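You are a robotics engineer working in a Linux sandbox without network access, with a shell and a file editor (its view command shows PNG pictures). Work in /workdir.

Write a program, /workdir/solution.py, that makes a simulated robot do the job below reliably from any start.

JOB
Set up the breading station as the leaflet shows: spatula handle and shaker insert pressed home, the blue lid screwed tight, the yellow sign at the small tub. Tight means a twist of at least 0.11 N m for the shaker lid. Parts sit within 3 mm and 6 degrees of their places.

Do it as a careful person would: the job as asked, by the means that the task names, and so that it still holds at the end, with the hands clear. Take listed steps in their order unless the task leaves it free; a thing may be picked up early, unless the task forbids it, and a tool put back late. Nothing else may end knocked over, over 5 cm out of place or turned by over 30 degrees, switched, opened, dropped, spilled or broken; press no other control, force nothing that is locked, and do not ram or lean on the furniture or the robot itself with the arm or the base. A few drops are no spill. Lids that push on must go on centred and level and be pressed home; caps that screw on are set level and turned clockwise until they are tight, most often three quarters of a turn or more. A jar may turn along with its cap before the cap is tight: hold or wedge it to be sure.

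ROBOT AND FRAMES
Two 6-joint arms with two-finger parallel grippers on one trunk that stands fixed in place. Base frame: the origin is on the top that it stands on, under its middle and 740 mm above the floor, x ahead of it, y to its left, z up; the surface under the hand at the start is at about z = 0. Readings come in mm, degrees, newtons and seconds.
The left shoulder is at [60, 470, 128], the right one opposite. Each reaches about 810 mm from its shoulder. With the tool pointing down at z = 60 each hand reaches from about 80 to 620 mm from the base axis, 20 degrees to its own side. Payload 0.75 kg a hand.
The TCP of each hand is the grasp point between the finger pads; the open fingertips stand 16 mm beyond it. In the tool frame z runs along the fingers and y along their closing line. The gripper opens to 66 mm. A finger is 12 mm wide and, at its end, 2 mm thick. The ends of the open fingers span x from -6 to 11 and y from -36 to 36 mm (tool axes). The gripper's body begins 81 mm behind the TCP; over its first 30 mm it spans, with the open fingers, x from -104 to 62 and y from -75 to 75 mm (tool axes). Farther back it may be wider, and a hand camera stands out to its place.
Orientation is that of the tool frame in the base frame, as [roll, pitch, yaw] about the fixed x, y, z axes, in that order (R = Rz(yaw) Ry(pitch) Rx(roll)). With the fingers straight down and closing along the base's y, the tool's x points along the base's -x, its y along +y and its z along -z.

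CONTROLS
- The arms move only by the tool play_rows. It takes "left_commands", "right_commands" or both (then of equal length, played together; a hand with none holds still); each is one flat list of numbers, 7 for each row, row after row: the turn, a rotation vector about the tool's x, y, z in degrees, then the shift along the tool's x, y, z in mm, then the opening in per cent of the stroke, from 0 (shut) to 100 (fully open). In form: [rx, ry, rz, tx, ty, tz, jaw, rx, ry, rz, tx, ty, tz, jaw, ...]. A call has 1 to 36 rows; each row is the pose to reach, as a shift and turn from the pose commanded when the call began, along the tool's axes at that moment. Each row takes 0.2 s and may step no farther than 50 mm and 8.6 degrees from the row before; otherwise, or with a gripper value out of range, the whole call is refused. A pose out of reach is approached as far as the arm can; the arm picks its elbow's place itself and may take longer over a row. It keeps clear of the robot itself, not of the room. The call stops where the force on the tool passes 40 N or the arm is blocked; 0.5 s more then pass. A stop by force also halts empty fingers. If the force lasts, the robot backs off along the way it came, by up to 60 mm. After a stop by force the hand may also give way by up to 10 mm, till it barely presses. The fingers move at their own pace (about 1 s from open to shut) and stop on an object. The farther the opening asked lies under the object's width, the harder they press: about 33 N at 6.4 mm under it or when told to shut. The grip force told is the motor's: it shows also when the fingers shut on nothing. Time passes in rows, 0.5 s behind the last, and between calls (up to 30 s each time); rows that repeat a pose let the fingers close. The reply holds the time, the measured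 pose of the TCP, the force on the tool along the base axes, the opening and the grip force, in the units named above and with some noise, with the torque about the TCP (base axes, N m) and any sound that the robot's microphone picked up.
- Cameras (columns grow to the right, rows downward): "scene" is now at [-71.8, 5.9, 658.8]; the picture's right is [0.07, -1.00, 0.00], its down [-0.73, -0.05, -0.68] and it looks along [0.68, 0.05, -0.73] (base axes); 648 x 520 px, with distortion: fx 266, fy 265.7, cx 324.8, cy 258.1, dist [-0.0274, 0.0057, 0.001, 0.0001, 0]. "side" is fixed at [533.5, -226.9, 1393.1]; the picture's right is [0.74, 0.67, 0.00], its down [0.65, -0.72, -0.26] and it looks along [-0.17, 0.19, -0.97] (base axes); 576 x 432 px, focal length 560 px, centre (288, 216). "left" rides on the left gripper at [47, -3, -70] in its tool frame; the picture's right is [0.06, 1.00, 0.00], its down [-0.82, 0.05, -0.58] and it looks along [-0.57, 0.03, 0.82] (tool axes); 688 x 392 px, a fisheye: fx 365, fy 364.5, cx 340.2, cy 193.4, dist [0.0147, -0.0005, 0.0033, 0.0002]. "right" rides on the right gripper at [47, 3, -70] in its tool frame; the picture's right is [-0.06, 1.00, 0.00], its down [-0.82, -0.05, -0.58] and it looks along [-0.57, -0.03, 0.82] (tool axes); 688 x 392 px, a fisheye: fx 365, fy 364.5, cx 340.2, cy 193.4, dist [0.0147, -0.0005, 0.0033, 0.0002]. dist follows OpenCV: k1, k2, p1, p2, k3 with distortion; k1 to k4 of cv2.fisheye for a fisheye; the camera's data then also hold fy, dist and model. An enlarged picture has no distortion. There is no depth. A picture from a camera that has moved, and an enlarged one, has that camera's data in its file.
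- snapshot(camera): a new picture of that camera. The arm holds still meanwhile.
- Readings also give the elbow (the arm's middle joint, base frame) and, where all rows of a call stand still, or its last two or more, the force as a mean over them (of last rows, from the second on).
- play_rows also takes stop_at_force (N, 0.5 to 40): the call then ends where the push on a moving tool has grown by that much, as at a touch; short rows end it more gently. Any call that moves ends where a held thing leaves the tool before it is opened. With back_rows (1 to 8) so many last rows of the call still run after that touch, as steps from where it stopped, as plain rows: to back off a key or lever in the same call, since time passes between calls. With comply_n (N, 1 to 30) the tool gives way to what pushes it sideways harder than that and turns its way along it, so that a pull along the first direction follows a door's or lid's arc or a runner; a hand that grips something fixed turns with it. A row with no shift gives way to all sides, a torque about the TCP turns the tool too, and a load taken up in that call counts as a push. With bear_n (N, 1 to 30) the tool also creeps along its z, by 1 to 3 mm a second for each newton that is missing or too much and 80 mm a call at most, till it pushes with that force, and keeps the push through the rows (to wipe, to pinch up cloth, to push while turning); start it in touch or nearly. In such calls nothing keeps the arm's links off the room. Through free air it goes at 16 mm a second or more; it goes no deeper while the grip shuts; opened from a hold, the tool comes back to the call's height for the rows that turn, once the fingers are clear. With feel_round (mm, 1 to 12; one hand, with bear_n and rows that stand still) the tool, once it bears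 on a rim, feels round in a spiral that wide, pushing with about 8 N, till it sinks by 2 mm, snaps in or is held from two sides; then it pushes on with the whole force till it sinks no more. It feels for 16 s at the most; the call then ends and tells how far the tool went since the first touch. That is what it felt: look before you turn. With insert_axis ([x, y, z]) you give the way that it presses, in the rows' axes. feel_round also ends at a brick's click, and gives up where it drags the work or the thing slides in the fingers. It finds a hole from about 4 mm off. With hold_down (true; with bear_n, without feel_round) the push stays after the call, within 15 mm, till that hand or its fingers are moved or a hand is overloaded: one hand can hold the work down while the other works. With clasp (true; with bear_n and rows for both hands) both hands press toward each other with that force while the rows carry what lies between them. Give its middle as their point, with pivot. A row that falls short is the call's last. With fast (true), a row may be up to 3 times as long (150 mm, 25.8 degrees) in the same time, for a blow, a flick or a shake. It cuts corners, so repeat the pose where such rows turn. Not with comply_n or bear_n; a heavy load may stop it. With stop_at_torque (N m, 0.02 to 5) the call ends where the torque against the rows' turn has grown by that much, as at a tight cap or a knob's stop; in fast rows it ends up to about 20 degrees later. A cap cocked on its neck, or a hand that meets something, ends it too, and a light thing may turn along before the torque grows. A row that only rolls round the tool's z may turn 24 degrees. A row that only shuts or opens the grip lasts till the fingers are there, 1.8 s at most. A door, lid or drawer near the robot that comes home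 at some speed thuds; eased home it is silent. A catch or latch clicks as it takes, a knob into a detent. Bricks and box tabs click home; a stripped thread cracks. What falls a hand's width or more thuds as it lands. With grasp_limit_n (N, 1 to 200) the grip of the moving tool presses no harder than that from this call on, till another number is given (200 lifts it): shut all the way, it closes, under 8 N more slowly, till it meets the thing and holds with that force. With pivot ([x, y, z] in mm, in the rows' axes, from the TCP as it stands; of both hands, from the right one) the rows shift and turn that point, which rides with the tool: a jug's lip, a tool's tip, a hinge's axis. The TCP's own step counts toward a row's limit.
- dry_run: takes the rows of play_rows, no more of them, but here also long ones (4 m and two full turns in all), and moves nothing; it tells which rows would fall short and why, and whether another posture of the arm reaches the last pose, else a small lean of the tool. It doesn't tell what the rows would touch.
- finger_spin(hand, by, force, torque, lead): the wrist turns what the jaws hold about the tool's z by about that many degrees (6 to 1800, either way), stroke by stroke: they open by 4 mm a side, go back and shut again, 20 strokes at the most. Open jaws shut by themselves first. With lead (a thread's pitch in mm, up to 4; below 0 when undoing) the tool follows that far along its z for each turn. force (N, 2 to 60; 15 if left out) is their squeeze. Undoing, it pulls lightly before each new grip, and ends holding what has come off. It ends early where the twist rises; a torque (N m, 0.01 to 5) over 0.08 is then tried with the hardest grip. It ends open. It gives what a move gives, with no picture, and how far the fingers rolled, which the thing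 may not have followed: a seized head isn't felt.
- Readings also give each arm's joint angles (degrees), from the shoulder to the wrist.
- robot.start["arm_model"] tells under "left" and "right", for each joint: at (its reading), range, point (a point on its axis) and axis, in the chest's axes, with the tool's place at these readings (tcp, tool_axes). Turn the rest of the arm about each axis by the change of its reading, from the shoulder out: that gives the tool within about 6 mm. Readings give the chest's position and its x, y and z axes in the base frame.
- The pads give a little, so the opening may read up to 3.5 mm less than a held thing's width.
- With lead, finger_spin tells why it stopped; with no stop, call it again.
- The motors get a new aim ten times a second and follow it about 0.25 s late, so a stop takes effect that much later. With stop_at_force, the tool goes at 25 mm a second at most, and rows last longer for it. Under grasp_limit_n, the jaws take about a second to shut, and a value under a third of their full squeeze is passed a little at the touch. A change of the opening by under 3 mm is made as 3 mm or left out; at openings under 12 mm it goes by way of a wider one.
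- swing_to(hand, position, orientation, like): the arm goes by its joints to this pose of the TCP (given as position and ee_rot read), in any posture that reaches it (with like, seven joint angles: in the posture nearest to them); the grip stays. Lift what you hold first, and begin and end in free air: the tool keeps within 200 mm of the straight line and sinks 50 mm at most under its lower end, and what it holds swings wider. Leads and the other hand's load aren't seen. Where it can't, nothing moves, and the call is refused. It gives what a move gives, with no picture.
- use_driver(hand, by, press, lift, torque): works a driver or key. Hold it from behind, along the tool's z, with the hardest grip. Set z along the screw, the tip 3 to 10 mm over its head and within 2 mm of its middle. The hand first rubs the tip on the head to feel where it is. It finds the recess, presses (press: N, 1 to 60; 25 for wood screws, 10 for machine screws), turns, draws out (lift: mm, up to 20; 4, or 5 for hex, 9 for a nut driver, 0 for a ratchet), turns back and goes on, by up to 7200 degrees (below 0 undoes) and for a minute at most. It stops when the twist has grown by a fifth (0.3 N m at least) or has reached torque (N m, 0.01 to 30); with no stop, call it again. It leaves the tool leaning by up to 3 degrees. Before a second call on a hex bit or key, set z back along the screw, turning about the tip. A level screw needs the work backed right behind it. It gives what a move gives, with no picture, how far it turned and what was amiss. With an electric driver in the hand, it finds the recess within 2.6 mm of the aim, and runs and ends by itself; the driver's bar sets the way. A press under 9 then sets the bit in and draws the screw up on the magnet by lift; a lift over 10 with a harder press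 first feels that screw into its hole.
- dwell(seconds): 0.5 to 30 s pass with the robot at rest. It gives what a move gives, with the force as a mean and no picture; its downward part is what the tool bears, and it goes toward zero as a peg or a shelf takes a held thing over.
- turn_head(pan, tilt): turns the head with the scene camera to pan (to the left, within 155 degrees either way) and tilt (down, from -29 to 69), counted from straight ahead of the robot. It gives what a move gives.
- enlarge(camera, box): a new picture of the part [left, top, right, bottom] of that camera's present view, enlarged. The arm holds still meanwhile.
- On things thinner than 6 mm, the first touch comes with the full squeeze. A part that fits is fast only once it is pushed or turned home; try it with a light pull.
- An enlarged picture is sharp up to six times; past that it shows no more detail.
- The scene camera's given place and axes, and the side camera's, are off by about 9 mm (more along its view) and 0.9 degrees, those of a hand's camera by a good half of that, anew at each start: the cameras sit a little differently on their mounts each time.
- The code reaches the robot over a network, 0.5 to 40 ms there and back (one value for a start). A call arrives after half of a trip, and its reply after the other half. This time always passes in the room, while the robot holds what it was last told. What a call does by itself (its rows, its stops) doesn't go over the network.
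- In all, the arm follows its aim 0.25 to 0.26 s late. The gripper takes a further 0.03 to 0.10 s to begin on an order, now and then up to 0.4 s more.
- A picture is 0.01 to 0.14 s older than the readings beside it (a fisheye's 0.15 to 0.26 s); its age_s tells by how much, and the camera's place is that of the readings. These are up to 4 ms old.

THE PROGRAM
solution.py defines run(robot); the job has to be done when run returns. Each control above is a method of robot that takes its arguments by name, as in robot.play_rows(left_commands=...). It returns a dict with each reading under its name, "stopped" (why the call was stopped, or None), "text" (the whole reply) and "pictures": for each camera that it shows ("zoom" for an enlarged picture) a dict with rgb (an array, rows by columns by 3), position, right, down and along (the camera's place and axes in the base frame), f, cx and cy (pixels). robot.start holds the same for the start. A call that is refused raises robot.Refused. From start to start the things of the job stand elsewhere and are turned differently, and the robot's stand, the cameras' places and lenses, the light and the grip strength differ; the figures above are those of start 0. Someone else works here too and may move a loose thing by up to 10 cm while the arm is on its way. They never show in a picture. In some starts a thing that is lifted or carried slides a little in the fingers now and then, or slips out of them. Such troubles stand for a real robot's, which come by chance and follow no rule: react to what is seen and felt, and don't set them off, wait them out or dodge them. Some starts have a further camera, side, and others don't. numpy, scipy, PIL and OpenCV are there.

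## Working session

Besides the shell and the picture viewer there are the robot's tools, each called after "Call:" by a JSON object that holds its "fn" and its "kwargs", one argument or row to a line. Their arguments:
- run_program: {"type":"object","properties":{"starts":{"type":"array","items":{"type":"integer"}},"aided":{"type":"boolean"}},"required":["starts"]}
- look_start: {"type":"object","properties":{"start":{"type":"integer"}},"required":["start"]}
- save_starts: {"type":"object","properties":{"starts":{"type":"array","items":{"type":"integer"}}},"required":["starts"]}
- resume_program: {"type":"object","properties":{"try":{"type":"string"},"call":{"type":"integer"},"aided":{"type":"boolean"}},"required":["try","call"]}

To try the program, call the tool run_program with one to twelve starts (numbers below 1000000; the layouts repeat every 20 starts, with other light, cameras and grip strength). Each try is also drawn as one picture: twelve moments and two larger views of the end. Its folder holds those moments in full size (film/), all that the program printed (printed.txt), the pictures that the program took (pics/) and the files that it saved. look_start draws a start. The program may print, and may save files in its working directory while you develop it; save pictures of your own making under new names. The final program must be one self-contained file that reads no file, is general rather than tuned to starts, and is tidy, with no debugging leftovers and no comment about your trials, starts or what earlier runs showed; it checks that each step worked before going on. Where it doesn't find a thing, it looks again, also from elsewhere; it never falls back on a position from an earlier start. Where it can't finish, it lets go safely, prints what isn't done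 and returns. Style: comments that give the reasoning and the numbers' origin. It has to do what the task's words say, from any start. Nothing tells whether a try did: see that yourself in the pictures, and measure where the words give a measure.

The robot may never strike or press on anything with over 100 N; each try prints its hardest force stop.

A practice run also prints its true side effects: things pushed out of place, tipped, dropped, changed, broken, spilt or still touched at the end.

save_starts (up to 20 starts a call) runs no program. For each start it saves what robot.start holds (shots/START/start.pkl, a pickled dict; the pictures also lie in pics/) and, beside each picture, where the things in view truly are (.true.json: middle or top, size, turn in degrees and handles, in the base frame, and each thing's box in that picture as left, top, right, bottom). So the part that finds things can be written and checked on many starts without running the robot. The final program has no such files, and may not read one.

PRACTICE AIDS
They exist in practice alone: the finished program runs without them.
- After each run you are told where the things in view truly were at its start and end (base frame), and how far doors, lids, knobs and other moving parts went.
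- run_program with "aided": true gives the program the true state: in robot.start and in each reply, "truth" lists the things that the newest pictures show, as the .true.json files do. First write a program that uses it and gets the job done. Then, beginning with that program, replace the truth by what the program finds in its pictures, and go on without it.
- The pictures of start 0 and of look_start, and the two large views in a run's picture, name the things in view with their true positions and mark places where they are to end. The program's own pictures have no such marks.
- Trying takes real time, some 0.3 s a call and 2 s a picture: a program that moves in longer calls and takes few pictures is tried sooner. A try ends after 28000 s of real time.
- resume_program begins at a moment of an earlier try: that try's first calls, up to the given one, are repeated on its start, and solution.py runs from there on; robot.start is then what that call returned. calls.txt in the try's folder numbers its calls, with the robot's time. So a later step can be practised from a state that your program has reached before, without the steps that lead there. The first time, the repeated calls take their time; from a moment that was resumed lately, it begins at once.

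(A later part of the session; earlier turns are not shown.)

```bash
cd /workdir && cat src/h_plan.py
```

```text
# ---------------------------------------------------------------------------------------------
# Planning: which hand takes a thing how, and by which way an arm gets somewhere.
# ---------------------------------------------------------------------------------------------

class Grasp:
    """The tool in a thing's axes. The fingers close along closing and reach depth past point; lean turns them
    about the closing line, away from straight down. Open, they stand wider than the thing by play."""

    def __init__(self, point, closing, width, depth, lean, cost=0.0, play=22.0):
        closing = unit(closing)
        along = turn(closing * lean) @ unit(closing * closing[2] - Z + 1e-6 * X)
        axes = np.c_[np.cross(closing, along), closing, along]
        self.pad = np.array([3.0, 0, TIP - depth])  # the fingers' ends lie 3 mm toward the camera
        self.pose = pose(point - axes @ self.pad, axes)
        self.width, self.cost, self.kind, self.spin, self.sink = width, cost + (lean / 70) ** 2, self, 0, 0.0
        self.opening, self.release = min(width + play, STROKE), width + 8

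    def hand(self, opening=None):
        return apply(self.pose, np.r_[finger_blocks(round(opening or self.opening)), BODY])

    def swept(self, opening):
        """The room between the thing and the open fingertips; whatever stood there would be pinched along."""
        sides = (opening + self.width) / 4 * np.array([1, -1])
        return np.array([block(10.4, (opening - self.width) / 2, TIP - 12, TIP, 3.7, side) for side in sides])

    def spun(self, angle):
        out = copy.copy(self)
        out.pose, out.spin = pose(rotation=Z * angle) @ self.pose, self.spin + angle
        return out

    def as_held(self, local):
        """The grasp as it has turned out, with the thing at this pose in the tool's axes."""
        out = copy.copy(self)
        out.pose, out.cost, out.kind, out.spin = inverse(local), 0.0, out, 0
        return out


def leans(most, step):
    return np.arange(-most, most + 1, step)


def wall_grasps(side, height):
    outward = [0, 1, -4.5 / (height - 6)]
    return [Grasp([along, side / 2 - 2.7, height - 11], np.multiply(outward, way), 2.7, 10, lean, abs(along) / 15)
            for along in (0, -15, 15) for way in (1, -1) for lean in leans(45, 15)]


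def sign_grasps():
    return ([Grasp([0, 0, 30], X, 50, 8, lean, 0.5) for lean in leans(50, 10)]
            + [Grasp([along, 0, 36], Y, 5, depth, lean, (12 - depth) / 5 + abs(along) / 30)
               for along in (0, -16, 16) for depth in (4, 12) for lean in leans(48, 12)])


GRASPS = {
    "spatula head": [Grasp([along, 0, 63], Y, 10.9, 8, lean, abs(along) / 40) for along in (0, -15, 15) for lean in leans(60, 10)]
    + [Grasp([0, 0, 62], X, 47.6, 8, lean, 1.0) for lean in leans(60, 15)],
    "spatula handle": [Grasp([0, 0, height], Y, 6, 10, lean, height / 100) for height in (55, 70, 90, 120, 155) for lean in leans(90, 15)],
    "shaker": [Grasp([0, 0, 50], Y, 49.5, 12, lean) for lean in leans(60, 10)],
    "insert": [Grasp([0, 0, 7], Y, 39, 3, lean, abs(lean) / 20) for lean in leans(36, 6)],
    "lid": [Grasp([0, 0, 15], Y, 49.2, 8, lean, abs(lean) / 30) for lean in leans(36, 6)],
    "sifter": [Grasp([0, 0, 48], Y, 22.4, 8, lean, abs(lean) / 30) for lean in leans(40, 10)],
    "small tub": wall_grasps(105, 44), "large tub": wall_grasps(130, 50),
    "yellow sign": sign_grasps(), "orange sign": sign_grasps(),
}
GRASPS = {name: [grasp for grasp in grasps if least_gap(apply(grasp.pose, BODY), THINGS[name].blocks) > 6]
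          for name, grasps in GRASPS.items()}


def wall_pinches(side, height):
    """Across a tub's wall, or from its rim to its floor."""
    return [pinch for along in (0, -26, 26) for way in (1, -1) for pinch in (
        ([along, side / 2 - 2.7, height - 11], [0, way, -4.5 * way / (height - 6)], 2.7), ([along, side / 2 - 10, height / 2], Z * way, height))]


ROUND = [turn(Z * angle) @ Y for angle in (0, 30, 60)]
SIGN_PINCHES = ([([0, 0, z], X, 50) for z in (12, 21, 30)] + [([0, 0, 21], way, 42) for way in (Z, -Z)]
                + [([x, 0, z], Y, 5) for x in (0, -18, 18) for z in (8, 34)])
# Where else each part can be pinched, if it has to be: point, closing line and width.
PINCHES = {
    "spatula head": [([0, 0, z], X, 47.6) for z in (25, 42, 62)] + [([x, 0, z], Y, 10.9) for x in (0, -18, 18) for z in (25, 48, 69)],
    "spatula handle": [([0, 0, z], *across) for z in (25, 55, 85, 115, 145) for across in ((X, 14), (Y, 6))],
    "shaker": [([0, 0, z], Y, 49.5) for z in (18, 35, 50)] + [([0, 0, 77], way, 39.4) for way in ROUND],
    "insert": [([0, 0, 5.2], Y, 39)], "lid": [([0, 0, 12], Y, 49.2)],
    "sifter": [([0, 0, 48], way, 22.4) for way in ROUND] + [([0, 50, SIFTER_PLATE / 2], way, SIFTER_PLATE) for way in (Z, -Z)],
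    "small tub": wall_pinches(105, 44), "large tub": wall_pinches(130, 50),
    "yellow sign": SIGN_PINCHES, "orange sign": SIGN_PINCHES,
}


@functools.cache
def odd_grasps(name):
    """Grasps from all sides, for a part that lies anyhow or in a narrow place. Whichever face it lies on, some end
    2.5 mm short of that face; the hand then sinks till it touches before it shuts, to get what it can of a flat thing."""
    thing, out = THINGS[name], []
    for (point, closing, width), lean in itertools.product(PINCHES[name], range(-180, 180, 15)):
        across, _, along = Grasp(point, closing, width, 0, lean).pose[:3, :3].T
        room = np.where(along > 0, thing.high - point, point - thing.low) - 2.5 - 5.2 * np.abs(across)
        short = min(10, *(room / np.maximum(np.abs(along), 1e-6))[np.abs(along) > 0.2])
        for depth, play in itertools.product({10, short}, (22, 9)):
            grasp = Grasp(point, closing, width, depth, lean, play=play)
            # The farther from its middle a thing is held, the more it turns in the fingers.
            grasp.cost = 1 + (10 - depth) / 10 + (play < 10) + np.linalg.norm(point - thing.middle) / 80
            grasp.sink = 3.5 * (depth < 4)
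            if depth > -2 and min(least_gap(grasp.hand() - along * back, thing.blocks) for back in (0, 20, 40)) > 1:
                out.append(grasp)
    return out


# The table and the trunk.
FIXED = np.array([block(2000, 3000, -50, 0, x=500), block(130, 130, 0, 750)])
BACK = pose((0, 0, -45))  # from here the open fingers go in along their length, and to here they draw back


def cheapest(options, surcharge, slack=0.0):
    """The option (bound, ...) with the least bound plus surcharge, which is slow to tell and never below 0."""
    best = np.inf, None
    for option in sorted(options, key=lambda option: option[0]):
        if option[0] >= best[0] - slack:
            break
        cost = option[0] + surcharge(option)
        if cost < best[0]:
            best = cost, option
    return best


def best_few(stances, count):
    """The easiest stances that have room, as (cost, arm, grasp)."""
    roomy = (stance for stance in sorted(stances, key=lambda stance: stance[0]) if stance[3]() < np.inf)
    return [(cost + tight(), arm, grasp) for cost, arm, grasp, tight in itertools.islice(roomy, count)]


def tightness(room):
    return np.inf if room < 1 else 0.3 * max(0.0, 7 - room)


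def grouped(stances):
    out = {}
    for stance in stances:
        out.setdefault((stance[1], stance[2].kind), []).append(stance)
    return out


def gap_between(first, second):
    """The least gap between two hands on one thing, also while one of them comes or goes; their bodies need 15 mm more."""
    gap = least_gap(apply(first.pose, BODY), apply(second.pose, BODY)) - 15
    for a, b in ((first, second), (second, first)):
        for hand in (a.hand(), a.hand(STROKE) + a.pose[:3, :3] @ BACK[:3, 3]):
            gap = min(gap, least_gap(hand, b.hand())) if gap >= 4 else gap
    return gap


class NoPlan(Trouble):
    """No grasp was found for a thing as it is believed to lie."""


class Planner:
    def __init__(self, cell):
        self.cell, self.belief, self.random = cell, cell.belief, np.random.default_rng(0)
        self.tried = []  # (thing, arm, tool's pose) of earlier plans; a step that is tried again is tried another way

    def obstacles(self, but=(), arm=None):
        """Blocks of all that stands about, and of the given arm with its load. A part that was not seen yet may be
        anywhere on its tray."""
        loose = [name for name in self.belief.things() if name not in but and not any(
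            self.belief.rides_on(name, other.name) for other in self.cell.arms.values() if other is not arm)]
        unseen = [apply(self.belief.pose(tray), [block(*2 * THINGS[tray].high[:2], 0, THINGS[name].high[2] + TRAY_FLOOR)])
                  for tray in CARGO for name in CARGO[tray] if name not in (*self.belief.frames, *but)]
        return np.concatenate([FIXED, self.belief.blocks(loose), *unseen, *(arm.blocks(arm.joints, arm.opening) if arm else ())])

    def room(self, arm, joints, opening, obstacles, load=None):
        """The least gap to the obstacles; body and links, less well known than the fingers, count as 6 mm thicker.
        As dry runs tell, the robot also keeps its forearms 135 mm from a line 240 mm long across its trunk."""
        fingers, body = arm.blocks(joints, opening)
        if load is not None:
            fingers = np.r_[fingers, apply(arm.tool_at(joints), load)]
        forearm = np.linspace(*arm.model.chain(joints - arm.linkage.zeros)[1][2:4], 8)
        aloof = np.hypot(forearm[:, 0], np.maximum(np.abs(forearm[:, 1]) - 120, 0)).min() - 138
        return min(least_gap(fingers, obstacles), least_gap(body, obstacles, 46) - 6, aloof)

    def stances(self, name, place, rise, obstacles, holds, picking):
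        """All ways to hold a thing at a pose and rise above it, as (strain, arm, grasp, tightness)."""
        out = []
        for (arm, base), angle in itertools.product(holds, range(0, 360, THINGS[name].period or 15)):
            grasp = base.spun(angle)
            tool = place @ grasp.pose
            if tool[2, 2] > 0.2 or not arm.within(tool, 600) or apply(tool, np.r_[BODY, finger_blocks(round(grasp.release))])[..., 2].min() < 0:
                continue
            postures = [arm.joints_for(t) for t in (tool, tool @ BACK, shifted(tool, Z * rise))]
            strain = max(arm.strain(joints) for joints in postures)
            if strain < np.inf:
                opening = grasp.opening if picking else grasp.release
                tight = functools.cache(functools.partial(self.tightness_of, arm, grasp, postures, opening, obstacles))
                again = sum((thing, hand) == (name, arm) and np.abs(difference(tool, other)).max() < 20 for thing, hand, other in self.tried)
                out.append((strain + grasp.cost / 2 + 1.5 * again, arm, grasp, tight))
        return out

    def tightness_of(self, arm, grasp, postures, opening, obstacles):
        if least_gap(apply(arm.tool_at(postures[0]), grasp.swept(opening)), obstacles) < 0:
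            return np.inf
        return tightness(min(self.room(arm, *state, obstacles) for state in zip(postures, (opening, STROKE, opening))))

    def transfer(self, name, seat, rises, holder):
        """How to bring a thing to its seat from where it stands or is held: (arm, grasp), the second hand's (arm, grasp,
        meeting place) or None, and the angle by which the thing will sit turned in its seat, as its symmetry allows.
        That angle is None if the second hand only helps the first to a better grasp."""
        obstacles, place = self.obstacles(but=[name]), self.belief.pose(name)
        held = holder and holder.grasp.as_held(self.belief.frames[name].local)
        for odd in (False, True) if holder or tilt_of(place) < 8 else (True,):
            holds = list(itertools.product(self.cell.arms.values(), GRASPS[name] + (odd_grasps(name) if odd else [])))
            if holder:
                picks, holds = [(0.0, holder, held, lambda: 0.0)], [(holder, held)] + [hold for hold in holds if hold[0] is not holder]
            else:
                picks = self.stances(name, place, rises[0], obstacles, holds, True)
            places = self.stances(name, seat, rises[1], obstacles, holds, False)
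            # A sign that stands as it was found keeps its front to the front.
            turned = 0.0 if odd or THINGS[name].period == 0 else np.inf if name in SIGNS else 4.0
            direct = [(a[0] + b[0] + (turned if a[2].spin != b[2].spin else 0), a, b) for kind, group in grouped(picks).items()
                      for a, b in itertools.product(group, [b for b in places if (b[1], b[2].kind) == kind])]
            cost, option = cheapest(direct, lambda option: option[1][3]() + option[2][3]())
            note(f"   plan {name}: odd {odd} {len(picks)} picks {len(places)} places, direct {cost:.1f}")  #DBG
            plan = option and (option[1][1:3], None, option[2][2].spin - option[1][2].spin)
            plan = self.relay(name, picks, places, obstacles, odd, cost) or plan
            if plan:
                break
        else:
            goals = best_few(places, 12)

            def useful(arm, grasp):
                return 0.0 if any(hand is not arm and gap_between(grasp, last) > 8 for _, hand, last in goals) else np.inf

            helpers = [(grasp.cost, arm, grasp, functools.cache(functools.partial(useful, arm, grasp))) for arm, grasp in holds]
            plan = self.relay(name, picks, helpers, obstacles, True, np.inf)
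            if plan is None:
                raise NoPlan(f"no hand can bring the {name} to its place")
            plan = (*plan[:2], None)
        first, second, spin = plan
        arm, grasp = (second or first)[:2]
        self.tried += [(name, first[0], place @ first[1].pose), (name, arm, seat @ grasp.spun(spin or 0).pose)]
        return plan

    def relay(self, name, picks, places, obstacles, odd, limit):
        """The best plan with a handover, if it costs less than limit. A second grasp is a second chance of a mishap."""
        if limit < 4:
            return None
        picks, places = (sum((best_few([s for s in stances if s[1] is arm], 70) for arm in self.cell.arms.values()), [])
                         for stances in (picks, places))
        spins = range(0, 360, THINGS[name].period or 90) if odd else [0]
        pairs = [(3 + a[0] + b[0], a, b, spin) for a in picks for b in places for spin in spins if a[1] is not b[1]]
        plans = {}

        def surcharge(option):
            _, (_, giver, held), (_, taker, grasp), spin = option
            grasp = grasp.spun(-spin)
            gap = gap_between(held, grasp)
            if gap < 4 or len(plans) == 50:
                return np.inf
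            price, meeting = self.meeting(name, giver, held, taker, grasp, obstacles, odd)
            plans[option] = (giver, held), (taker, grasp, meeting), spin
            return price + tightness(gap - 3)

        cost, option = cheapest([pair for pair in pairs if pair[0] < limit], surcharge, 0.8 * odd)
        note(f"   plan {name}: handover {cost:.1f} after {len(plans)}")  #DBG
        return plans[option] if cost < limit else None

    def reach_for(self, name, grasps, picking=False):
        """The arm and the grasp, of those given, that get at a thing most easily where it is."""
        holds = list(itertools.product(self.cell.arms.values(), grasps))
        stances = self.stances(name, self.belief.pose(name), 30, self.obstacles(but=[name]), holds, picking)
        option = cheapest(stances, lambda stance: stance[3]())[1]
        if option is None:
            raise NoPlan(f"no hand gets at the {name}")
        self.tried.append((name, option[1], self.belief.pose(name) @ option[2].pose))
        return option[1:3]

    def stroke(self, place, grasps, but):
        """The arm that can best turn a round thing clockwise, and its grasps along that stroke, 10 degrees apart.
        A long stroke is better, up to what one call holds, and so is one with the fingers upright."""
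        obstacles, best = self.obstacles(but), (0.0, None, None)
        for arm, base in itertools.product(self.cell.arms.values(), grasps):
            ring = [base.spun(-angle) for angle in range(0, 360, 10)]
            postures = [arm.joints_for(place @ grasp.pose) for grasp in ring]
            free = [arm.within(place @ grasp.pose, 600) and arm.strain(joints) < 1.5 and self.room(arm, joints, STROKE, obstacles) > 8
                    for grasp, joints in zip(ring, postures)]
            for first in range(36):
                run = list(itertools.takewhile(lambda k: free[k] and np.abs(postures[k] - postures[k - 1]).max() < 30,
                                               np.arange(first, first + 13) % 36))
                merit = run and (len(run) - 1) / (1 + base.cost / 2 + max(arm.strain(postures[k]) for k in run) / 5)
                if run and merit > best[0]:
                    best = merit, arm, [ring[k] for k in run]
        if best[1] is None:
            raise Trouble("no hand can turn the lid")
        return best[1:]

    def meeting(self, name, giver, held, taker, grasp, obstacles, odd):
        """Cost and pose of the thing for handing it from one grasp to another, low over the table's middle. It stays
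        upright, or if odd, is turned so that each hand comes from its own side."""
        if odd:
            apart, across = held.pose[:3, 2] - grasp.pose[:3, 2], taker.model.shoulder - giver.model.shoulder
            level = pose(rotation=Rotation.align_vectors([across], [apart])[0].as_matrix()) @ pose(-apply(held.pose, held.pad))
            turns = [pose(Z * 40, Z * yaw) @ pose(rotation=Y * roll) @ level for yaw in (-25, 0, 25) for roll in range(0, 360, 30)]
        else:
            turns = [pose(rotation=Z * yaw) for yaw in range(0, 360, 30)]
        options = []
        for x, y, z, turned in itertools.product((310, 370), (-70, 0, 70), (70, 120), turns):
            place = shifted(turned, (x, y, z))
            tools = [(giver, place @ held.pose), (taker, place @ grasp.pose)]
            if all(tool[2, 2] < 0.3 and arm.within(tool, 570) for arm, tool in tools):
                postures = [arm.joints_for(tool) for arm, tool in tools]
                options.append((giver.strain(postures[0]) + taker.strain(postures[1]) + (z - 70) / 200, place, postures))

        def surcharge(option):
            _, place, (mine, yours) = option
            load = apply(inverse(held.pose), THINGS[name].blocks)
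            roomy = (self.room(giver, mine, held.opening, obstacles, load) > 18 and self.room(taker, yours, grasp.opening, obstacles) > 18
                     and least_gap(giver.blocks(mine, held.opening)[1], taker.blocks(yours, grasp.opening)[1]) > 18)
            # One hand has to come and the other to go, each along its fingers.
            afar = ((arm, arm.joints_for(place @ hold.pose @ BACK @ BACK)) for arm, hold in ((giver, held), (taker, grasp)))
            return 0.0 if roomy and all(self.room(arm, joints, STROKE, obstacles) > 15 for arm, joints in afar) else np.inf

        cost, option = cheapest(options, surcharge)
        return cost, option and option[1]

    def parking(self, arm):
        """The tool's pose for setting its load down on a free, level spot: upright if that can be, else with the fingers upright."""
        thing, local = THINGS[arm.load], self.belief.frames[arm.load].local
        obstacles, options = self.obstacles(arm=self.cell.other(arm)), []
        for x, y, yaw, upright in itertools.product(range(190, 440, 40), range(-440, 441, 40), range(0, 360, 60), (True, False)):
            tool = flat_pose(x, y, 0, yaw) @ inverse(local) if upright else tool_down((x, y, 0), yaw)
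            corners = apply(tool @ local, thing.corners)
            ground = self.cell.ground(corners)
            tool = shifted(tool, Z * (ground[0] - corners[:, 2].min()))
            if np.ptp(ground) == 0 and arm.within(tool, 570):
                options.append((arm.strain(arm.joints_for(tool)) + 3 * (not upright) + abs(y - arm.tool[1, 3]) / 200, tool))

        def surcharge(option):
            tool = option[1]
            postures = [arm.joints_for(t) for t in (tool, shifted(tool, Z * 30), tool @ BACK)]
            if max(map(arm.strain, postures)) == np.inf or min(self.room(arm, joints, STROKE, obstacles) for joints in postures) < 0:
                return np.inf
            # Shifted to each side and lifted off the ground, the load tells how much room it has.
            ring = np.r_[np.eye(3)[:2], -np.eye(3)[:2]]
            load = apply(tool @ local, thing.blocks) + Z * 1.5
            return next((cost for cost, room in ((0, 20), (1.5, 10), (4, 3))
                         if least_gap(np.concatenate([load + side * room for side in ring]), obstacles) > 0), np.inf)

        option = cheapest(options, surcharge)[1]
        if option is None:
            raise Trouble(f"there is no free spot for the {arm.load}")
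        return option[1]

    def ways(self, arm, start, goal):
        """Lists of joint stations to choose from. A way may leave each end upward or backward along the fingers. Between,
        it may pass a point off the joints' straight line, or the hand may go in a bow toward the trunk."""
        exits = [[[joints]] + [[joints, arm.joints_for(tool)] for way in (30, 70, 140) for tool in (shifted(end, Z * way), end @ pose(Z * -way))]
                 for joints, end in ((joints, arm.tool_at(joints)) for joints in (start, goal))]
        exits = [[way for way in ways if all(arm.strain(joints) < np.inf for joints in way[1:])] for ways in exits]
        out = [first + last[::-1] for first, last in itertools.product(*exits)]
        for count in range(450 if arm.load else 300):
            first, last = (ways[self.random.integers(len(ways))] for ways in exits)
            if count < 300:
                spread = self.random.uniform(0.2, 1) * np.array([25, 20, 20, 15, 15, 15])
                middles = [start + (goal - start) * self.random.uniform(0.2, 0.8) + [0, -12, 0, 0, 0, 0] + self.random.normal(size=6) * spread]
            else:
                bow, ends = self.random.uniform(size=3) * [-170, 0, 70], [arm.tool_at(way[-1]) for way in (first, last)]
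                middles = [arm.joints_for(pose(between(*ends, share)[:3, 3] + bow * np.sin(np.pi * share),
                                               arm.tool_at(first[-1] + (last[-1] - first[-1]) * share)[:3, :3])) for share in (0.25, 0.5, 0.75)]
            if all(arm.strain(joints) < np.inf for joints in middles):
                out.append(first + middles + last[::-1])
        return out

    def route(self, arm, goal):
        """Joint stations by which an arm gets to the goal's joint angles with 15 mm of room, or failing that with 8.
        Near its ends the way needs no more room than they have."""
        start, obstacles = arm.joints, self.obstacles(arm=self.cell.other(arm))
        opening = arm.opening if arm.load else STROKE
        load = arm.load and apply(self.belief.frames[arm.load].local, THINGS[arm.load].blocks)
        ends = [(arm.tool_at(joints), self.room(arm, joints, opening, obstacles, load)) for joints in (start, goal)]
        if ends[1][1] < -6:
            raise Trouble(f"there is no room where the {arm.name} hand is to go")

        def clear(stations, margin, grace):
            path = arm.spaced(stations, 20.0, 5.0)
            for k in sorted(range(len(path)), key=lambda k: -((k + 1) & -(k + 1))):  # coarse to fine
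                tool = arm.tool_at(path[k])
                need = min(room - 1 + 0.2 * max(np.linalg.norm(tool[:3, 3] - end[:3, 3]) - grace, 0) for end, room in ends)
                if self.room(arm, path[k], opening, obstacles, load) < min(margin, need):
                    return False
            return True

        def length(way):
            """About the millimetres that the hand goes. A load that slips should not fall far, nor behind the board."""
            way, reach = np.array(way), 0.0
            if load is not None:
                passed = np.array([arm.tool_at(joints)[:3, 3] for joints in np.r_[way, (way[1:] + way[:-1]) / 2]])
                reach = (passed.max(0) - passed[[0, len(way) - 1]].max(0)) @ [3, 0, 3]
            return np.linalg.norm(np.diff(way, axis=0) * [8, 8, 6, 3, 3, 2], axis=1).sum() + reach

        ways = sorted(self.ways(arm, start, goal), key=length)
        for (margin, grace), stations in itertools.product(((15, 10), (8, 70)), ways):
            if clear(stations, margin, grace):
                note(f"      route {arm.name} via {len(stations) - 2} margin {margin}; ends {ends[0][1]:.0f} {ends[1][1]:.0f} {arm.load} top {np.array([arm.tool_at(j)[:3, 3] for j in arm.spaced(stations, 40)]).max(0)[[0, 2]].round()}")  #DBG
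                return stations[1:]
        raise Trouble(f"no free way for the {arm.name} hand")

    def aimed(self, arm, target, yaw, dip, distance):
        """The tool's pose that points its camera, which looks 35 degrees aside from the fingers, at a target."""
        tool = tool_down((0, 0, 0), yaw, 55 - dip)
        camera = tool @ self.belief.frames[arm.camera].local
        return shifted(tool, target - camera[:3, 2] * distance - camera[:3, 3])

    def outlook(self, arm, points, dips=(15, 30, 45), eyes=()):
        """Cost and joint angles of a posture from which an arm's camera sees a box of points, across the lines of sight
        of the head and of any other eyes; of the given angles of view, the lowest is best."""
        target, head = points.mean(0), self.belief.pose("scene camera")
        obstacles = np.r_[self.obstacles(arm=self.cell.other(arm)), [points]]
        sights, faces, options = unit(target - np.array([head[:3, 3], *eyes])), self.cell.screens(arm.name, arm), []
        for yaw, dip, distance in itertools.product(range(0, 360, 20), dips, (240, 320, 400)):
            tool = self.aimed(arm, target, yaw, dip, distance)
            camera, joints = tool @ self.belief.frames[arm.camera].local, arm.joints_for(tool)
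            parallel = ((sights @ camera[:3, 2]) ** 2).sum()
            cost = arm.strain(joints) / 3 + 2 * parallel + dip / 60 + distance / 500 + np.abs(joints - arm.joints).max() / 200
            options.append((cost, joints, camera))

        def surcharge(option):
            _, joints, camera = option
            if self.room(arm, joints, STROKE, obstacles) < 35:
                return np.inf
            own = faces_of(np.concatenate(arm.blocks(joints, STROKE)))
            return sum(4 * hidden(apply(inverse(eye), points), apply(inverse(eye), screens)).mean()
                       for eye, screens in ((camera, faces), (head, own)))

        cost, option = cheapest(options, surcharge)
        return cost, option and option[1]
```

```bash
cd /workdir && cat src/i_scout.py && cat dev/sim.py | head -120
```

```text
# ---------------------------------------------------------------------------------------------
# Moving about, and getting to know the place.
# ---------------------------------------------------------------------------------------------

SURE_FIND, FAIR_FIND = 0.84, 0.76  # true finds nearly all have a merit over 0.8, chance ones under 0.72
HUNTS = 3  # for one lost part, each wider than the last, before it is given up
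HEAD_POSES = [(5, 58), (20, 50), (-12, 50)]  # pan and tilt; the first has the whole work in the picture's middle


class Mover:
    def __init__(self, robot):
        self.cell = Cell(robot)
        self.belief, self.planner, self.arms = self.cell.belief, Planner(self.cell), self.cell.arms

    def travel(self, arm, joints):
        """Takes an arm somewhere, with open fingers unless they hold something."""
        stations = self.planner.route(arm, joints)
        arm.jaw = arm.jaw if arm.load else STROKE
        stopped = arm.follow(stations, 30.0 if arm.load else 45.0)
        if stopped:
            raise Trouble(f"the {arm.name} arm was stopped on its way: {stopped}")

    @staticmethod
    def slide(arm, goal, step=15.0):
        stopped = arm.follow(arm.line(goal), step)
        if stopped:
            raise Trouble(f"the {arm.name} hand was stopped: {stopped}")

    @staticmethod
    def resting(arm):
        """Beside its shoulder an arm hides nothing and is in nobody's way."""
        side = np.sign(arm.model.shoulder[1])
        return arm.joints_for(tool_down(arm.model.shoulder + [110, 130 * side, 150], 40 * side))

    def is_resting(self, arm):
        return np.abs(arm.joints - self.resting(arm)).max() < 10

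    def rest(self, *arms):
        """Of two arms, one may be in the other's way; that one then goes second."""
        for arm in arms[:-1]:
            with contextlib.suppress(Trouble):
                self.rest(arm)
        for arm in arms[::-1]:
            if not self.is_resting(arm):
                self.travel(arm, self.resting(arm))

    @staticmethod
    def fingers(arm):
        return apply(arm.tool, block(40, arm.opening + 50, -45, TIP + 10))


class Scout(Mover):
    def __init__(self, robot):
        super().__init__(robot)
        self.memory = None, {}  # the head's whole picture at the last survey, and where the parts then were
        self.misses = collections.Counter()  # hunts in a row that did not find a part

    def clear_view(self):
        """Nothing is known yet, so the hands draw in and up, well over the tallest part (174 mm), before they swing aside."""
        for arm in self.arms.values():
            out = (arm.tool[:3, 3] - arm.model.shoulder) * [1, 1, 0]
            high = arm.model.shoulder * [1, 1, 0] + unit(out) * min(np.linalg.norm(out), 400) + 280 * Z
            arm.jaw = STROKE
            for joints in (arm.joints_for(pose(high, arm.tool[:3, :3])), self.resting(arm)):
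                if arm.follow([joints], 45.0):
                    arm.follow([joints], 45.0)

    def turn_head(self, pan, tilt):
        self.cell.call("turn_head", pan=pan, tilt=tilt)
        return self.cell.picture("scene")

    def find_furniture(self):
        """Finds board, leaflet and trays with what is on them; what is missing is sought again with the head turned."""
        known = self.belief.frames
        for head in HEAD_POSES:
            self.turn_head(*head)
            for name in ("board", "leaflet"):
                if name not in known:
                    self.locate(name, WORK_MIDDLE, 450)
            for _ in set(STANDS) - set(known):
                self.find_tray([name for name in STANDS if name not in known])
            if all(name in known for name in FURNITURE):
                if head != HEAD_POSES[0]:
                    self.turn_head(*HEAD_POSES[0])
                return
        raise Trouble("not to be seen: " + ", ".join(name for name in FURNITURE if name not in known))

    def locate(self, name, middle, radius):
        """Seeks board, leaflet or a tray in the whole picture, and takes its pose from an enlarged one. Returns that, or None."""
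        cell = self.cell
        for rough in cell.seek(cell.picture("scene"), name, middle, radius)[:2]:
            picture = cell.picture("scene", apply(rough, THINGS[name].corners * 1.15))
            fits = [cell.try_at(picture, name, rough @ pose(rotation=Z * flip), slack, slack / 2.7)
                    for slack in (4, 9) for flip in (0, 180)[:1 + (name in STANDS)]]
            quality, place = max(fits, key=lambda fit: fit[0])
            if quality > (GOOD_MATCH if name in self.belief.frames else 0.55):  # while nothing hides them, they reach 0.65
                cell.enter(picture, name, place)
                return picture
        return None

    def find_tray(self, trays):
        """Finds one of some trays. From afar they look alike, and so do their ends; the stands and what stands in them tell."""
        cell = self.cell
        for rough in cell.seek(cell.picture("scene"), trays[0], WORK_MIDDLE, 650, tries=5, least=0.3)[:3]:
            picture, options = cell.picture("scene", apply(rough, block(260, 350, 0, 60))), []
            for tray, flip, slack in itertools.product(trays, (0, 180), (5, 10)):
                quality, place = cell.try_at(picture, tray, rough @ pose(rotation=Z * flip), slack, slack / 2.5)
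                filled = np.mean([self.stand_for(picture, name, tray, place)[0] for name in CARGO[tray] if name in IN_STANDS])
                note(f"      {tray} {flip}: {quality:.2f} {filled:.2f}")  #DBG
                options.append((quality + filled / 2 if filled > 0.25 else 0, tray, place))
            merit, tray, place = max(options, key=lambda option: option[0])
            if merit > 0.68:  # a true tray reaches 0.75 and more
                cell.enter(picture, tray, place)
                self.find_cargo(picture, tray)
                return

    def find_cargo(self, picture, tray):
        """Enters the parts that stand upright on a tray; any that are not found here are hunted later."""
        cell = self.cell
        for name in sorted(CARGO[tray], key=lambda name: name not in IN_STANDS):
            if name in IN_STANDS:
                stand = self.stand_for(picture, name, tray, self.belief.pose(tray))[1]
                self.belief.put(name, Frame(tray, stand), scatter_of(1.2, 1.2, 0.6, 1.5, 1.5, 2))
                if cell.observe(picture, name) is not False:
                    continue
                self.belief.forget(name)
            for place in cell.seek(picture, name, self.belief.pose(tray)[:3, 3], 190)[:1]:
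                cell.enter(picture, name, self.facing(name, place, self.belief.pose(tray)))

    def stand_for(self, picture, name, tray, place):
        """Of a tray's stands that fit a thing, the one that shows its colour best: (how well, the thing's pose on the tray)."""
        fitting = [pose((x, y, TRAY_FLOOR)) for x, y, width, _, _, wall in STANDS[tray]
                   if abs(width - 2 * wall - 2 * THINGS[name].high[0]) < 5]
        return max(((self.cell.colour_at(picture, name, place @ stand), stand) for stand in fitting), key=lambda option: option[0])

    @staticmethod
    def facing(name, place, like):
        """Of the poses that look the same, the one that is turned most like another."""
        off = yaw_of(inverse(like) @ place)
        return place @ pose(rotation=Z * (wrap(off, THINGS[name].period or 1e-6) - off))

    def calibrate(self, arm):
        """Three views of known things in different postures tell the arm's errors to a few millimetres."""
        side, board = np.sign(arm.model.shoulder[1]), self.belief.pose("board")[:3, 3]
        tray = min(STANDS, key=lambda name: np.linalg.norm(self.belief.pose(name)[:3, 3] - arm.model.shoulder))
        for target, yaw, dip, distance, marks in ((board, -70, 42, 460, ["board"]), (board, -105, 35, 470, ["board"]),
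                                                  (self.belief.pose(tray)[:3, 3], -25, 65, 360, [tray, *CARGO[tray][:2]])):
            self.travel(arm, arm.joints_for(self.planner.aimed(arm, target, yaw * side, dip, distance)))
            self.cell.look(arm.name, [arm.name, *marks])
            self.cell.look("scene", [arm.name], self.fingers(arm))
            note_state(self)  #DBG
        self.rest(arm)

    def track(self, support):
        """Board and trays are light and slide when a part rubs on them. Returns the picture that shows one, or None.
        One that has slid along an edge still fits by half, so the match has to be a good one."""
        for slack in (8, 35):
            self.belief.loosen(support, scatter_of(slack, slack, 0, 0, 0, slack / 3.5))
            before = self.belief.pose(support)  #DBG
            picture = self.cell.picture("scene", self.cell.corners(support, 2 * slack))
            if self.cell.observe(picture, support, 0.6 if slack < 20 else 0.5):
                note(f"   tracked {support} {difference(before, self.belief.pose(support))[[0, 1, 5]].round(1)}")  #DBG
                return picture
        return None

    def relocate(self, support):
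        return self.track(support) or self.locate(support, self.belief.pose(support)[:3, 3], 150)

    def survey(self, covered=()):
        """A part may have fallen, or someone else may have moved one. With both arms out of the way, looks whether each
        is where it is believed to be, and seeks those that are not."""
        cell, belief = self.cell, self.belief
        self.rest(*self.arms.values())
        for support in (*SUPPORTS, None):
            picture = support and self.relocate(support)
            for name in PARTS:
                if name not in belief.frames:
                    cell.lose(name)
                elif name not in (*cell.doubtful, *covered) and belief.root(name) == (support or name):
                    belief.loosen(name, scatter_of(0.7, 0.7, 0, 0, 0, 0.7))
                    if not picture or cell.observe(picture, name) is False:
                        picture = None
                        if cell.observe(cell.picture("scene", cell.corners(name, 20)), name) is False:
                            cell.lose(name)
        whole = cell.picture("scene"), belief.pose("view")
        # What fell may hide what it fell on, so it comes first.
        for name in [name for name in cell.doubtful if self.misses[name] < HUNTS]:
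            self.misses[name] = 0 if self.find(name, *whole) else self.misses[name] + 1
        if not cell.doubtful:
            self.memory = whole[0], {name: belief.pose(name) for name in PARTS}
        self.rest(*self.arms.values())

    def spots(self, name, picture, eye, near):
        """Where in the head's whole picture a thing may be. Returns how likely each pixel is the thing's, and spots of the
        table with the doubt about each (mm), likeliest first. Since the last survey only what has moved shows a change."""
        (before, poses), view = self.memory, inverse(eye)
        changed, left = np.ones(picture.size[::-1], np.float32), np.zeros(picture.size[::-1], np.uint8)
        if before:
            change = np.linalg.norm(picture.colour - before.colour, axis=2)
            changed = np.clip(change / (3 * np.median(change)) - 1, 0, 1)  # the median is the grain
            outline = cv2.convexHull(picture.project(apply(view @ poses[name], THINGS[name].corners)).astype(np.int32))
            left = cv2.dilate(cv2.fillConvexPoly(left, outline, 1), np.ones((5, 5)))
        likely = np.where(left, 0.6, changed) * (picture.tinted(TINTS[name]) if name in TINTS else 1)
        size = np.sort(THINGS[name].high - THINGS[name].low)[1:].mean()
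        heat = cv2.GaussianBlur(np.float32(likely * np.where(left, 0.2, 1)), (0, 0), size * picture.focal[0] / 2100)
        grid = np.array(np.meshgrid(np.arange(60, 700, 4), np.arange(-700, 700, 4), 0)).reshape(3, -1).T
        heat = View.at(heat, picture.project(apply(view, grid)))
        # What shows no change is hidden, most likely near where it was last.
        merit, out = (heat + 0.02) / (1 + (np.linalg.norm(grid[:, :2] - near[:2], axis=1) / 200) ** 2), []
        for rank in range(4 + 3 * self.misses[name]):
            # What was only knocked a little shows hardly any change either, so its last place comes second.
            beside = np.linalg.norm(grid[:, :2] - near[:2], axis=1) < 20
            best = (merit * beside if rank == 1 and merit[beside].any() else merit).argmax()
            out.append((grid[best].astype(float), 8 + THINGS[name].high.max() / 6 if heat[best] > 0.1 else 45))
            merit = merit * (np.linalg.norm(grid - grid[best], axis=1) > 70)
        return likely, out

    def close_views(self, name, spot):
        """Views of a spot by the head's camera, and by the hands' from two other sides, or more after a hunt has failed.
        With them come the poses at which the first shows the thing standing upright, as it does if it was only moved."""
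        cell, reach = self.cell, max(THINGS[name].high - THINGS[name].low) + 100
        around = spot + block(reach, reach, 0, 70)
        self.rest(*self.arms.values())
        zoom = cell.picture("scene", around)
        views, standing, eyes = [cell.keep(zoom, name)], cell.seek(zoom, name, spot, 110)[:2], []
        for _ in range(2 + self.misses[name]):
            outlooks = [(*self.planner.outlook(arm, around, (35, 50, 65), eyes), arm) for arm in self.arms.values()]
            _, joints, arm = min(outlooks, key=lambda outlook: outlook[0])
            if joints is not None:
                with contextlib.suppress(Trouble):
                    self.rest(cell.other(arm))
                    self.travel(arm, joints)
                    picture = cell.picture(arm.name)
                    for support in SUPPORTS:
                        cell.observe(picture, support)
                    views.append(cell.keep(picture, name))
                    eyes.append(self.belief.pose("view")[:3, 3])
        return views, standing

    def find(self, name, picture, eye):
        """Seeks a thing that may lie anyhow, spot by spot, and enters it. A fair find, as a milky tub may give, counts
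        only if no spot gives a sure one. Returns whether it was found."""
        cell, belief = self.cell, self.belief
        note(f"   FIND {name}")  #DBG
        self.rest(*self.arms.values())
        last = belief.pose(name if name in belief.frames else next(tray for tray in CARGO if name in CARGO[tray]))
        likely, spots = self.spots(name, picture, eye, last[:3, 3])
        whole, best = View(picture, eye, apply(inverse(eye), cell.screens(name, None)), likely), (FAIR_FIND - 0.04 * self.misses[name], None)
        for spot, spread in spots:
            views, standing = self.close_views(name, spot)
            hunt = Hunt(name, whole, views, self.misses[name])
            for guess in hunt.guesses(spot, spread) + standing + [last, self.memory[1].get(name, last)]:
                merit, place = hunt.judge(guess)
                # It rests on something and lies in nothing.
                gap = least_gap(apply(place, THINGS[name].blocks), self.planner.obstacles(but=cell.doubtful))
                note(f"      hunt {name} spot {spot} {spread:.0f}: q {merit:.2f} gap {gap:.1f} at {apply(place, THINGS[name].middle).round()} tilt {tilt_of(place):.0f} pat {hunt.pattern(place):.2f} {hunt.pattern(THINGS[name].upside_down(place)):.2f}")  #DBG
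                if merit - 0.1 * (abs(gap) > 7) > best[0]:
                    best = merit - 0.1 * (abs(gap) > 7), hunt.right_way_up(place)
            if best[0] > SURE_FIND:
                break
        if best[1] is None:
            return False
        place = self.facing(name, best[1], last)
        riders = [other for other in belief.things() if belief.frames[other].parent == name]
        for rider in riders:
            belief.hang(rider, None)
        lever = carried(-place[:3, :3] @ THINGS[name].middle)
        belief.put(name, Frame("board", inverse(belief.pose("board")) @ place), np.zeros((6, 6)))
        belief.hang(name, None)
        belief.loosen(name, lever @ scatter_of(1.2, 1.2, 1.2, 1.5, 1.5, 1.5) @ lever.T)
        belief.hang(name, cell.support_at(apply(place, THINGS[name].middle)))
        cell.doubtful.remove(name)
        note_found(self, name, best[0])  #DBG
        return True
# kinematic dry run of the job over layouts: no vision, no physics
exec(open('/workdir/dev/lib.py').read()); exec(open('/workdir/dev/hooks.py').read()); os.makedirs('/tmp/w',exist_ok=True); os.chdir('/tmp/w')
class Fake:
    def __init__(s,st): s.start=st; s.Refused=KeyError; s.calls=0
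ROWS=[0]; WORST=[]
def follow(self, stations, step=40.0, touching=False, **o):
    ROWS[0]+=len(self.spaced([self.joints]+list(stations),step,min(7.0,step/2)))+3
    bad=[j for j in stations if self.strain(j)==np.inf]
    if bad: WORST.append(f'strain {self.name} {bad[0].round()}')
    self.linkage.reading=stations[-1]-self.linkage.zeros; self.opening=self.jaw if self.jaw or not self.load else self.opening
Arm.follow=follow; Arm.settle_at=lambda s,goal,*a,**k:setattr(s.linkage,'reading',s.joints_for(goal)-s.linkage.zeros); Arm.ease=lambda s:None
def bear(s,*a,**k): s.cell.sounds='snap'
Arm.bear=bear
def grip(s,o,**k): s.jaw=s.opening=o
Arm.grip=grip
def close_on(s,arm,name,grasp,goal): arm.jaw=0; arm.opening=grasp.width-1
Job.screw=lambda s:s.fast.add("lid")
Job.close_on=close_on
Cell.look=lambda s,c,names,around=None:{n:True for n in names}
Scout.track=lambda s,n:True; Cell.lose=lambda s,n:None; Scout.survey=lambda s,**k:s.rest(*s.arms.values()); Cell.call=lambda *a,**k:{}
Job.leans=lambda s:s.straightenings<1+("orange sign" in s.seated)
def checkpoint(*a,**k): pass
def note_state(*a,**k): pass
LOG=[]
def note(t): LOG.append(t)
def show(arm,g,T):
    t=T@g.pose; return f"{arm.name[0]} w{g.width:.0f} z{apply(g.pose,g.pad)[2]:.0f} L{np.degrees(np.arccos(-t[2,2])):.0f}"
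def setup(s,seed=0):
    job=Job(Fake(pickle.load(open(f'/workdir/shots/{s%20}/start.pkl','rb')))); b=job.belief
    tr=truth_of(s); tr.setdefault('leaflet',flat_pose(623,-33,0,-90))
    rnd=np.random.default_rng(s+100*seed)
    for n,T in tr.items(): b.put(n,Frame(None,T),np.eye(6)*.01)
    for t,ns in CARGO.items():
        for n in ns: b.hang(n,t)
    for a in job.arms.values(): a.linkage.zeros=rnd.normal(size=6)*[1,1,1,2.3,1.2,2.3]
    b.assume=lambda *a:None
    job.clear_view(); return job
if __name__=='__main__':
  for s in [int(a) for a in sys.argv[1:]]:
    job=setup(s); ROWS[0]=0; t=time.process_time(); LOG.clear(); WORST.clear(); out=[]
    for a in job.arms.values():
        try: job.calibrate(a); job.rest(a)
        except Trouble as e: out.append(f'CAL {e}')
    for n in SEATS:
        k=len(LOG)
        try: job.step()
        except Trouble as e:
            out.append(f'[{n}: {e}]')
            if job.holder(n): job.belief.put(n,Frame(SEATS[n].base,SEATS[n].local),np.eye(6)); job.seated.add(n)
        pl=[l for l in LOG[k:] if 'plan' in l]
        if pl: out.append(n[-6:]+' '+''.join(l.split(' top ')[1].replace('.','').replace(' ',',') for l in LOG[k:] if n+' top' in l)+'/'.join(l.split()[-1] if 'direct' in l else l.split()[-3] for l in pl)+'!'*sum('margin 8' in l for l in LOG[k:]))
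    print(s,f'{time.process_time()-t:.0f}s rows {ROWS[0]}',' '.join(out),WORST[:3],flush=True)
```

```bash
cd /workdir && cat src/f_arm.py && sed -n 1,45p src/a_geom.py
```

```text
# ---------------------------------------------------------------------------------------------
# The arms. "Joints" are always the true angles; the readings lack the zeros that the belief finds.
# ---------------------------------------------------------------------------------------------

class Trouble(Exception):
    """A step did not go as planned."""


class Arm:
    def __init__(self, cell, name):
        self.cell, self.name, self.camera = cell, name, name + " camera"
        start, belief = cell.robot.start, cell.belief
        self.model = Kinematics(start["arm_model"][name], np.array(start["chest position"]))
        self.linkage = Linkage(name + " foot", self.model)
        self.take(start)
        self.mount = inverse(self.reading) @ Lens(start["pictures"][name]).stated
        # Spreads of the errors of foot, joint zeros, link lengths and camera mount, as calibrations of both arms gave them.
        foot, axes = carried(-self.model.shoulder), in_axes(self.mount)
        belief.put(name + " foot", Frame(None, np.eye(4)), foot @ scatter_of(3, 3, 3, 0.45, 0.45, 0.45) @ foot.T)
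        belief.put(name, self.linkage, scatter_of(1.1, 1.1, 1.1, 2.4, 1.4, 2.4, 1.3, 1.3))
        belief.put(self.camera, Frame(name, self.mount), axes @ scatter_of(3, 3, 5.5, 0.36, 0.36, 0.36) @ axes.T)
        self.heading, self.jaw, self.grasp, self.held_at = np.zeros(6), self.opening, None, 0.0
        self.command = self.command_for(self.joints, self.heading)

    def take(self, reply):
        angles = Rotation.from_euler("xyz", reply[self.name + "_ee_rot"], degrees=True)
        self.reading = pose(reply[self.name + "_position"], angles.as_matrix())
        self.linkage.reading = self.model.joints(self.reading)
        self.opening = reply[self.name + "_grip_width"]

    @property
    def joints(self):
        return self.linkage.joints

    @property
    def tool(self):
        return self.cell.belief.pose(self.name)

    @property
    def load(self):
        return next((name for name in THINGS if name in self.cell.belief.frames and self.cell.belief.frames[name].parent == self.name), None)

    def tool_at(self, joints):
        return self.cell.belief.pose(self.linkage.parent) @ self.linkage.true.tool(joints)

    def joints_for(self, tool):
        return self.linkage.true.joints(inverse(self.cell.belief.pose(self.linkage.parent)) @ tool)

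    def within(self, tool, span):
        """Whether the wrist would be no farther than this from the shoulder."""
        return np.linalg.norm(tool[:3, 3] - tool[:3, 2] * self.model.hand - self.model.shoulder) < span

    def strain(self, joints):
        """0 in an easy posture, rising toward a straight or folded elbow, a straight wrist or a joint's end.
        To keep clear of itself, the robot turns the first joint by at most 65 degrees outward and 76 inward."""
        reading = joints - self.linkage.zeros
        if not -74.5 < reading[0] * np.sign(self.model.shoulder[1]) < 62:
            return np.inf
        spare = np.minimum(reading - self.model.limits[:, 0], self.model.limits[:, 1] - reading).min()
        shares = np.array([(70 - reading[2]) / 36, (reading[2] - 135) / 20, (40 - reading[4]) / 22, (25 - spare) / 19])
        return np.inf if shares.max() > 1 else 3 * (np.maximum(shares, 0) ** 2).sum()

    def blocks(self, joints, opening):
        """The fingers' blocks, and those of the gripper's body and the two links."""
        tool, points, axes = self.linkage.true.chain(joints)
        links = [beam(points[k], points[k + 1], axes[1], 80, 90) for k in (1, 2)]
        foot = self.cell.belief.pose(self.linkage.parent)
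        return apply(foot @ tool, finger_blocks(round(opening))), apply(foot, np.r_[apply(tool, BODY), links])

    def command_for(self, joints, heading):
        """What the motors must be told so that the joints come to rest here after moving in the given directions.
        They sag in proportion to the moment arms of upper arm, forearm and hand (in m), and friction holds them
        back by a band; both were fitted to readings of slow moves."""
        tool, points, axes = self.model.chain(joints)
        masses = np.array([points[1:3].mean(0), points[2:4].mean(0), apply(tool, [-8, 0, -110])])
        beyond = np.arange(6)[:, None] < [2, 4, 6]
        moment = (np.einsum("ijk,ik->ij", np.cross(masses - points[:, None], -Z), axes) * beyond).sum(1) / 1000
        band = np.array([0.22, 0.18 + 0.57 * abs(moment[1]), 0.5, 0.12, 0.1, 0.3])
        return joints - self.linkage.zeros - moment * [0, 1.24, 1.38, 3.2, 4.1, -4.0] + band * heading

    def play(self, commands, **options):
        start = inverse(self.model.tool(self.command))
        steps = [start @ self.model.tool(command) for command in commands]
        rows = [np.r_[turn_of(step), step[:3, 3], np.clip(100 * self.jaw / STROKE, 0, 100)] for step in steps]
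        reply = self.cell.call("play_rows", **{self.name + "_commands": np.ravel(rows).tolist()}, **options)
        stopped = reply["stopped"] or next((key for key in reply if "out of reach" in key), None)
        # After a stop the motors just hold the arm where it is.
        self.command = self.command_for(self.joints, 0.0) if stopped else commands[-1]
        self.cell.check_loads()
        return stopped

    def spaced(self, stations, step, angle=7.0):
        """Joint angles from the first station (left out) to the last, with the tool's steps within the limits."""
        out = []
        for a, b in zip(stations, stations[1:]):
            rates = np.array([self.model.jacobian(a + (b - a) * share) @ (b - a) for share in (0, 0.25, 0.5, 0.75, 1)])
            count = 1.05 * (np.linalg.norm(rates.reshape(-1, 2, 3), axis=2) / [step, angle]).max()
            out += list(np.linspace(a, b, int(count) + 2)[1:])
        return out

    def follow(self, stations, step=40.0, touching=False, **options):
        """Runs through joint stations at step mm a row. Returns why it was stopped, or None."""
        path = self.spaced([self.joints] + list(stations), step, min(7.0, step / 2))
        while path:
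            # The rows of one call are all counted from its start, so an error in the command grows with the way.
            before, start, commands = self.joints, self.tool, [self.command]
            at = before
            while path and len(commands) < 25 and np.linalg.norm(difference(start, self.tool_at(at))[3:]) < 125:
                self.heading = np.where(np.abs(path[0] - at) > 0.01, np.sign(path[0] - at), self.heading)
                at = path.pop(0)
                commands += self.spaced([commands[-1], self.command_for(at, self.heading)], 49.0, 8.3)
            stopped = self.play(commands[1:], **options)
            note(f"         lag {difference(self.tool_at(at), self.tool).round(1)}")  #DBG
            if stopped:
                return stopped
            if not touching:
                # In free air the tool ends within 8 mm of its aim 99 times in 100, and hardly ever beyond 11.
                if np.linalg.norm(difference(self.tool_at(at), self.tool)[:3]) > 13:
                    self.ease()
                    return "it lags"
                self.resync(np.abs(self.joints - before) > 0.15)
        return None

    def resync(self, sliding=True):
        """A joint that has just slid lies at the edge of its band, and any other within it; that tells the command."""
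        ahead, behind = self.command_for(self.joints, 1.5), self.command_for(self.joints, -1.5)
        self.command = np.where(sliding, self.command_for(self.joints, self.heading), np.clip(self.command, behind, ahead))

    def line(self, goal, start=None):
        """Joint stations along a straight way of the tool."""
        start = self.tool if start is None else start
        count = int(np.linalg.norm(goal[:3, 3] - start[:3, 3]) / 25) + 1
        return [self.joints_for(between(start, goal, (k + 1) / count)) for k in range(count)]

    def nudge(self, shift, point):
        """A fine shift, in free air, of a point that rides with the tool. The wrist's joints stick and slip by half a
        degree, so only the three big joints move."""
        rates = carried(point - self.tool[:3, 3]) @ self.linkage.true.jacobian(self.joints)
        before, change = self.joints, np.r_[np.linalg.solve(rates[:3, :3], shift), 0, 0, 0]
        moving = np.abs(change) > 0.04
        # A joint that turns back overshoots if it is given its whole band at once.
        heading = np.sign(change) * np.where(np.sign(change) == self.heading, 1.0, 0.75)
        goal = np.where(moving, self.command_for(before + change, heading), self.command)
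        if self.play(self.spaced([self.command, goal], 5.0) + [goal]):
            raise Trouble(f"the {self.name} hand met something")
        went = (self.joints - before) * np.sign(change)
        note(f"         nudge {change[:3].round(2)} went {went[:3].round(2)} rev {(moving & (np.sign(change) != self.heading))[:3].astype(int)}")  #DBG
        sliding = moving & (went > 0.07)
        self.heading = np.where(sliding, np.sign(change), self.heading)
        self.resync(sliding)

    def settle_at(self, goal, tolerance, point):
        """Brings a point (tool axes) to where it lies with the tool at goal, within a tolerance across and one in height."""
        for _ in range(6):
            at = apply(self.tool, point)
            miss = apply(goal, point) - at
            note(f"      settle {self.name} {miss.round(1)} turn {difference(self.tool, goal)[3:].round(1)}")  #DBG
            if np.linalg.norm(miss / np.repeat(tolerance, (2, 1))) < 1:
                break
            self.nudge(0.85 * miss, at)

    def downward(self):
        """Straight down as the rows must give it: in the axes of the commanded tool, which lacks the joints' zeros."""
        down = np.r_[-self.cell.belief.pose(self.linkage.parent)[2, :3], 0, 0, 0]
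        rates = self.model.jacobian(self.joints - self.linkage.zeros) @ np.linalg.solve(self.linkage.true.jacobian(self.joints), down)
        return (unit(rates[:3]) @ self.model.tool(self.command)[:3, :3]).tolist()

    def bear(self, force, rows=5, **options):
        """Presses straight down with a force; the push stays till it is eased."""
        return self.play([self.command] * rows, bear_n=force, insert_axis=self.downward(), **options)

    def ease(self):
        """Takes all push off the tool, which would else spring on by up to 25 mm when the fingers open.
        The robot does that itself at a stop, so the hand creeps down to the lightest touch."""
        down = np.linalg.solve(self.linkage.true.jacobian(self.joints), np.r_[-Z, 0, 0, 0])
        before = self.joints
        if not self.play([self.command + down * way for way in np.arange(1, 9) * 0.8], stop_at_force=0.5):
            self.heading = np.sign(down)
            self.resync((self.joints - before) * self.heading > 0.15)

    def grip(self, opening, **options):
        self.jaw = opening
        self.play([self.command] * 2, **options)
"""Sets up the breading station in the leaflet's order.

The readings of the arms are some millimetres and degrees off, and the fits are tighter than that. So the program keeps
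one belief (a Kalman filter) about all things, cameras and joint errors, and corrects it by laying the things' edges
over the pictures. Each part is taken, handed over if one arm cannot reach both of its places, lined up over its seat by
sight, lowered by feel and then looked at. Pressed fits have to snap, and the lid has to stop the wrist twice. After each
part, and after each mishap, the whole table is looked over, and what has been moved or has fallen is sought anew.
"""

import collections
import contextlib
import copy
import functools
import itertools

import cv2
import numpy as np
from scipy.spatial.transform import Rotation

X, Y, Z = np.eye(3)


# ---------------------------------------------------------------------------------------------
# Poses are 4 x 4 matrices in mm; angles are in degrees.
# ---------------------------------------------------------------------------------------------

def unit(v):
    v = np.asarray(v, float)
    return v / np.maximum(np.linalg.norm(v, axis=-1, keepdims=True), 1e-12)


def turn(vector):
    """Rotation matrix of a rotation vector in degrees."""
    return cv2.Rodrigues(np.radians(np.asarray(vector, float)))[0]


def turn_of(matrix):
    return Rotation.from_matrix(matrix[:3, :3]).as_rotvec(degrees=True)


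def pose(position=(0, 0, 0), rotation=(0, 0, 0)):
    out = np.eye(4)
    rotation = np.asarray(rotation, float)
    out[:3, :3] = rotation if rotation.ndim == 2 else turn(rotation)
    out[:3, 3] = position
```

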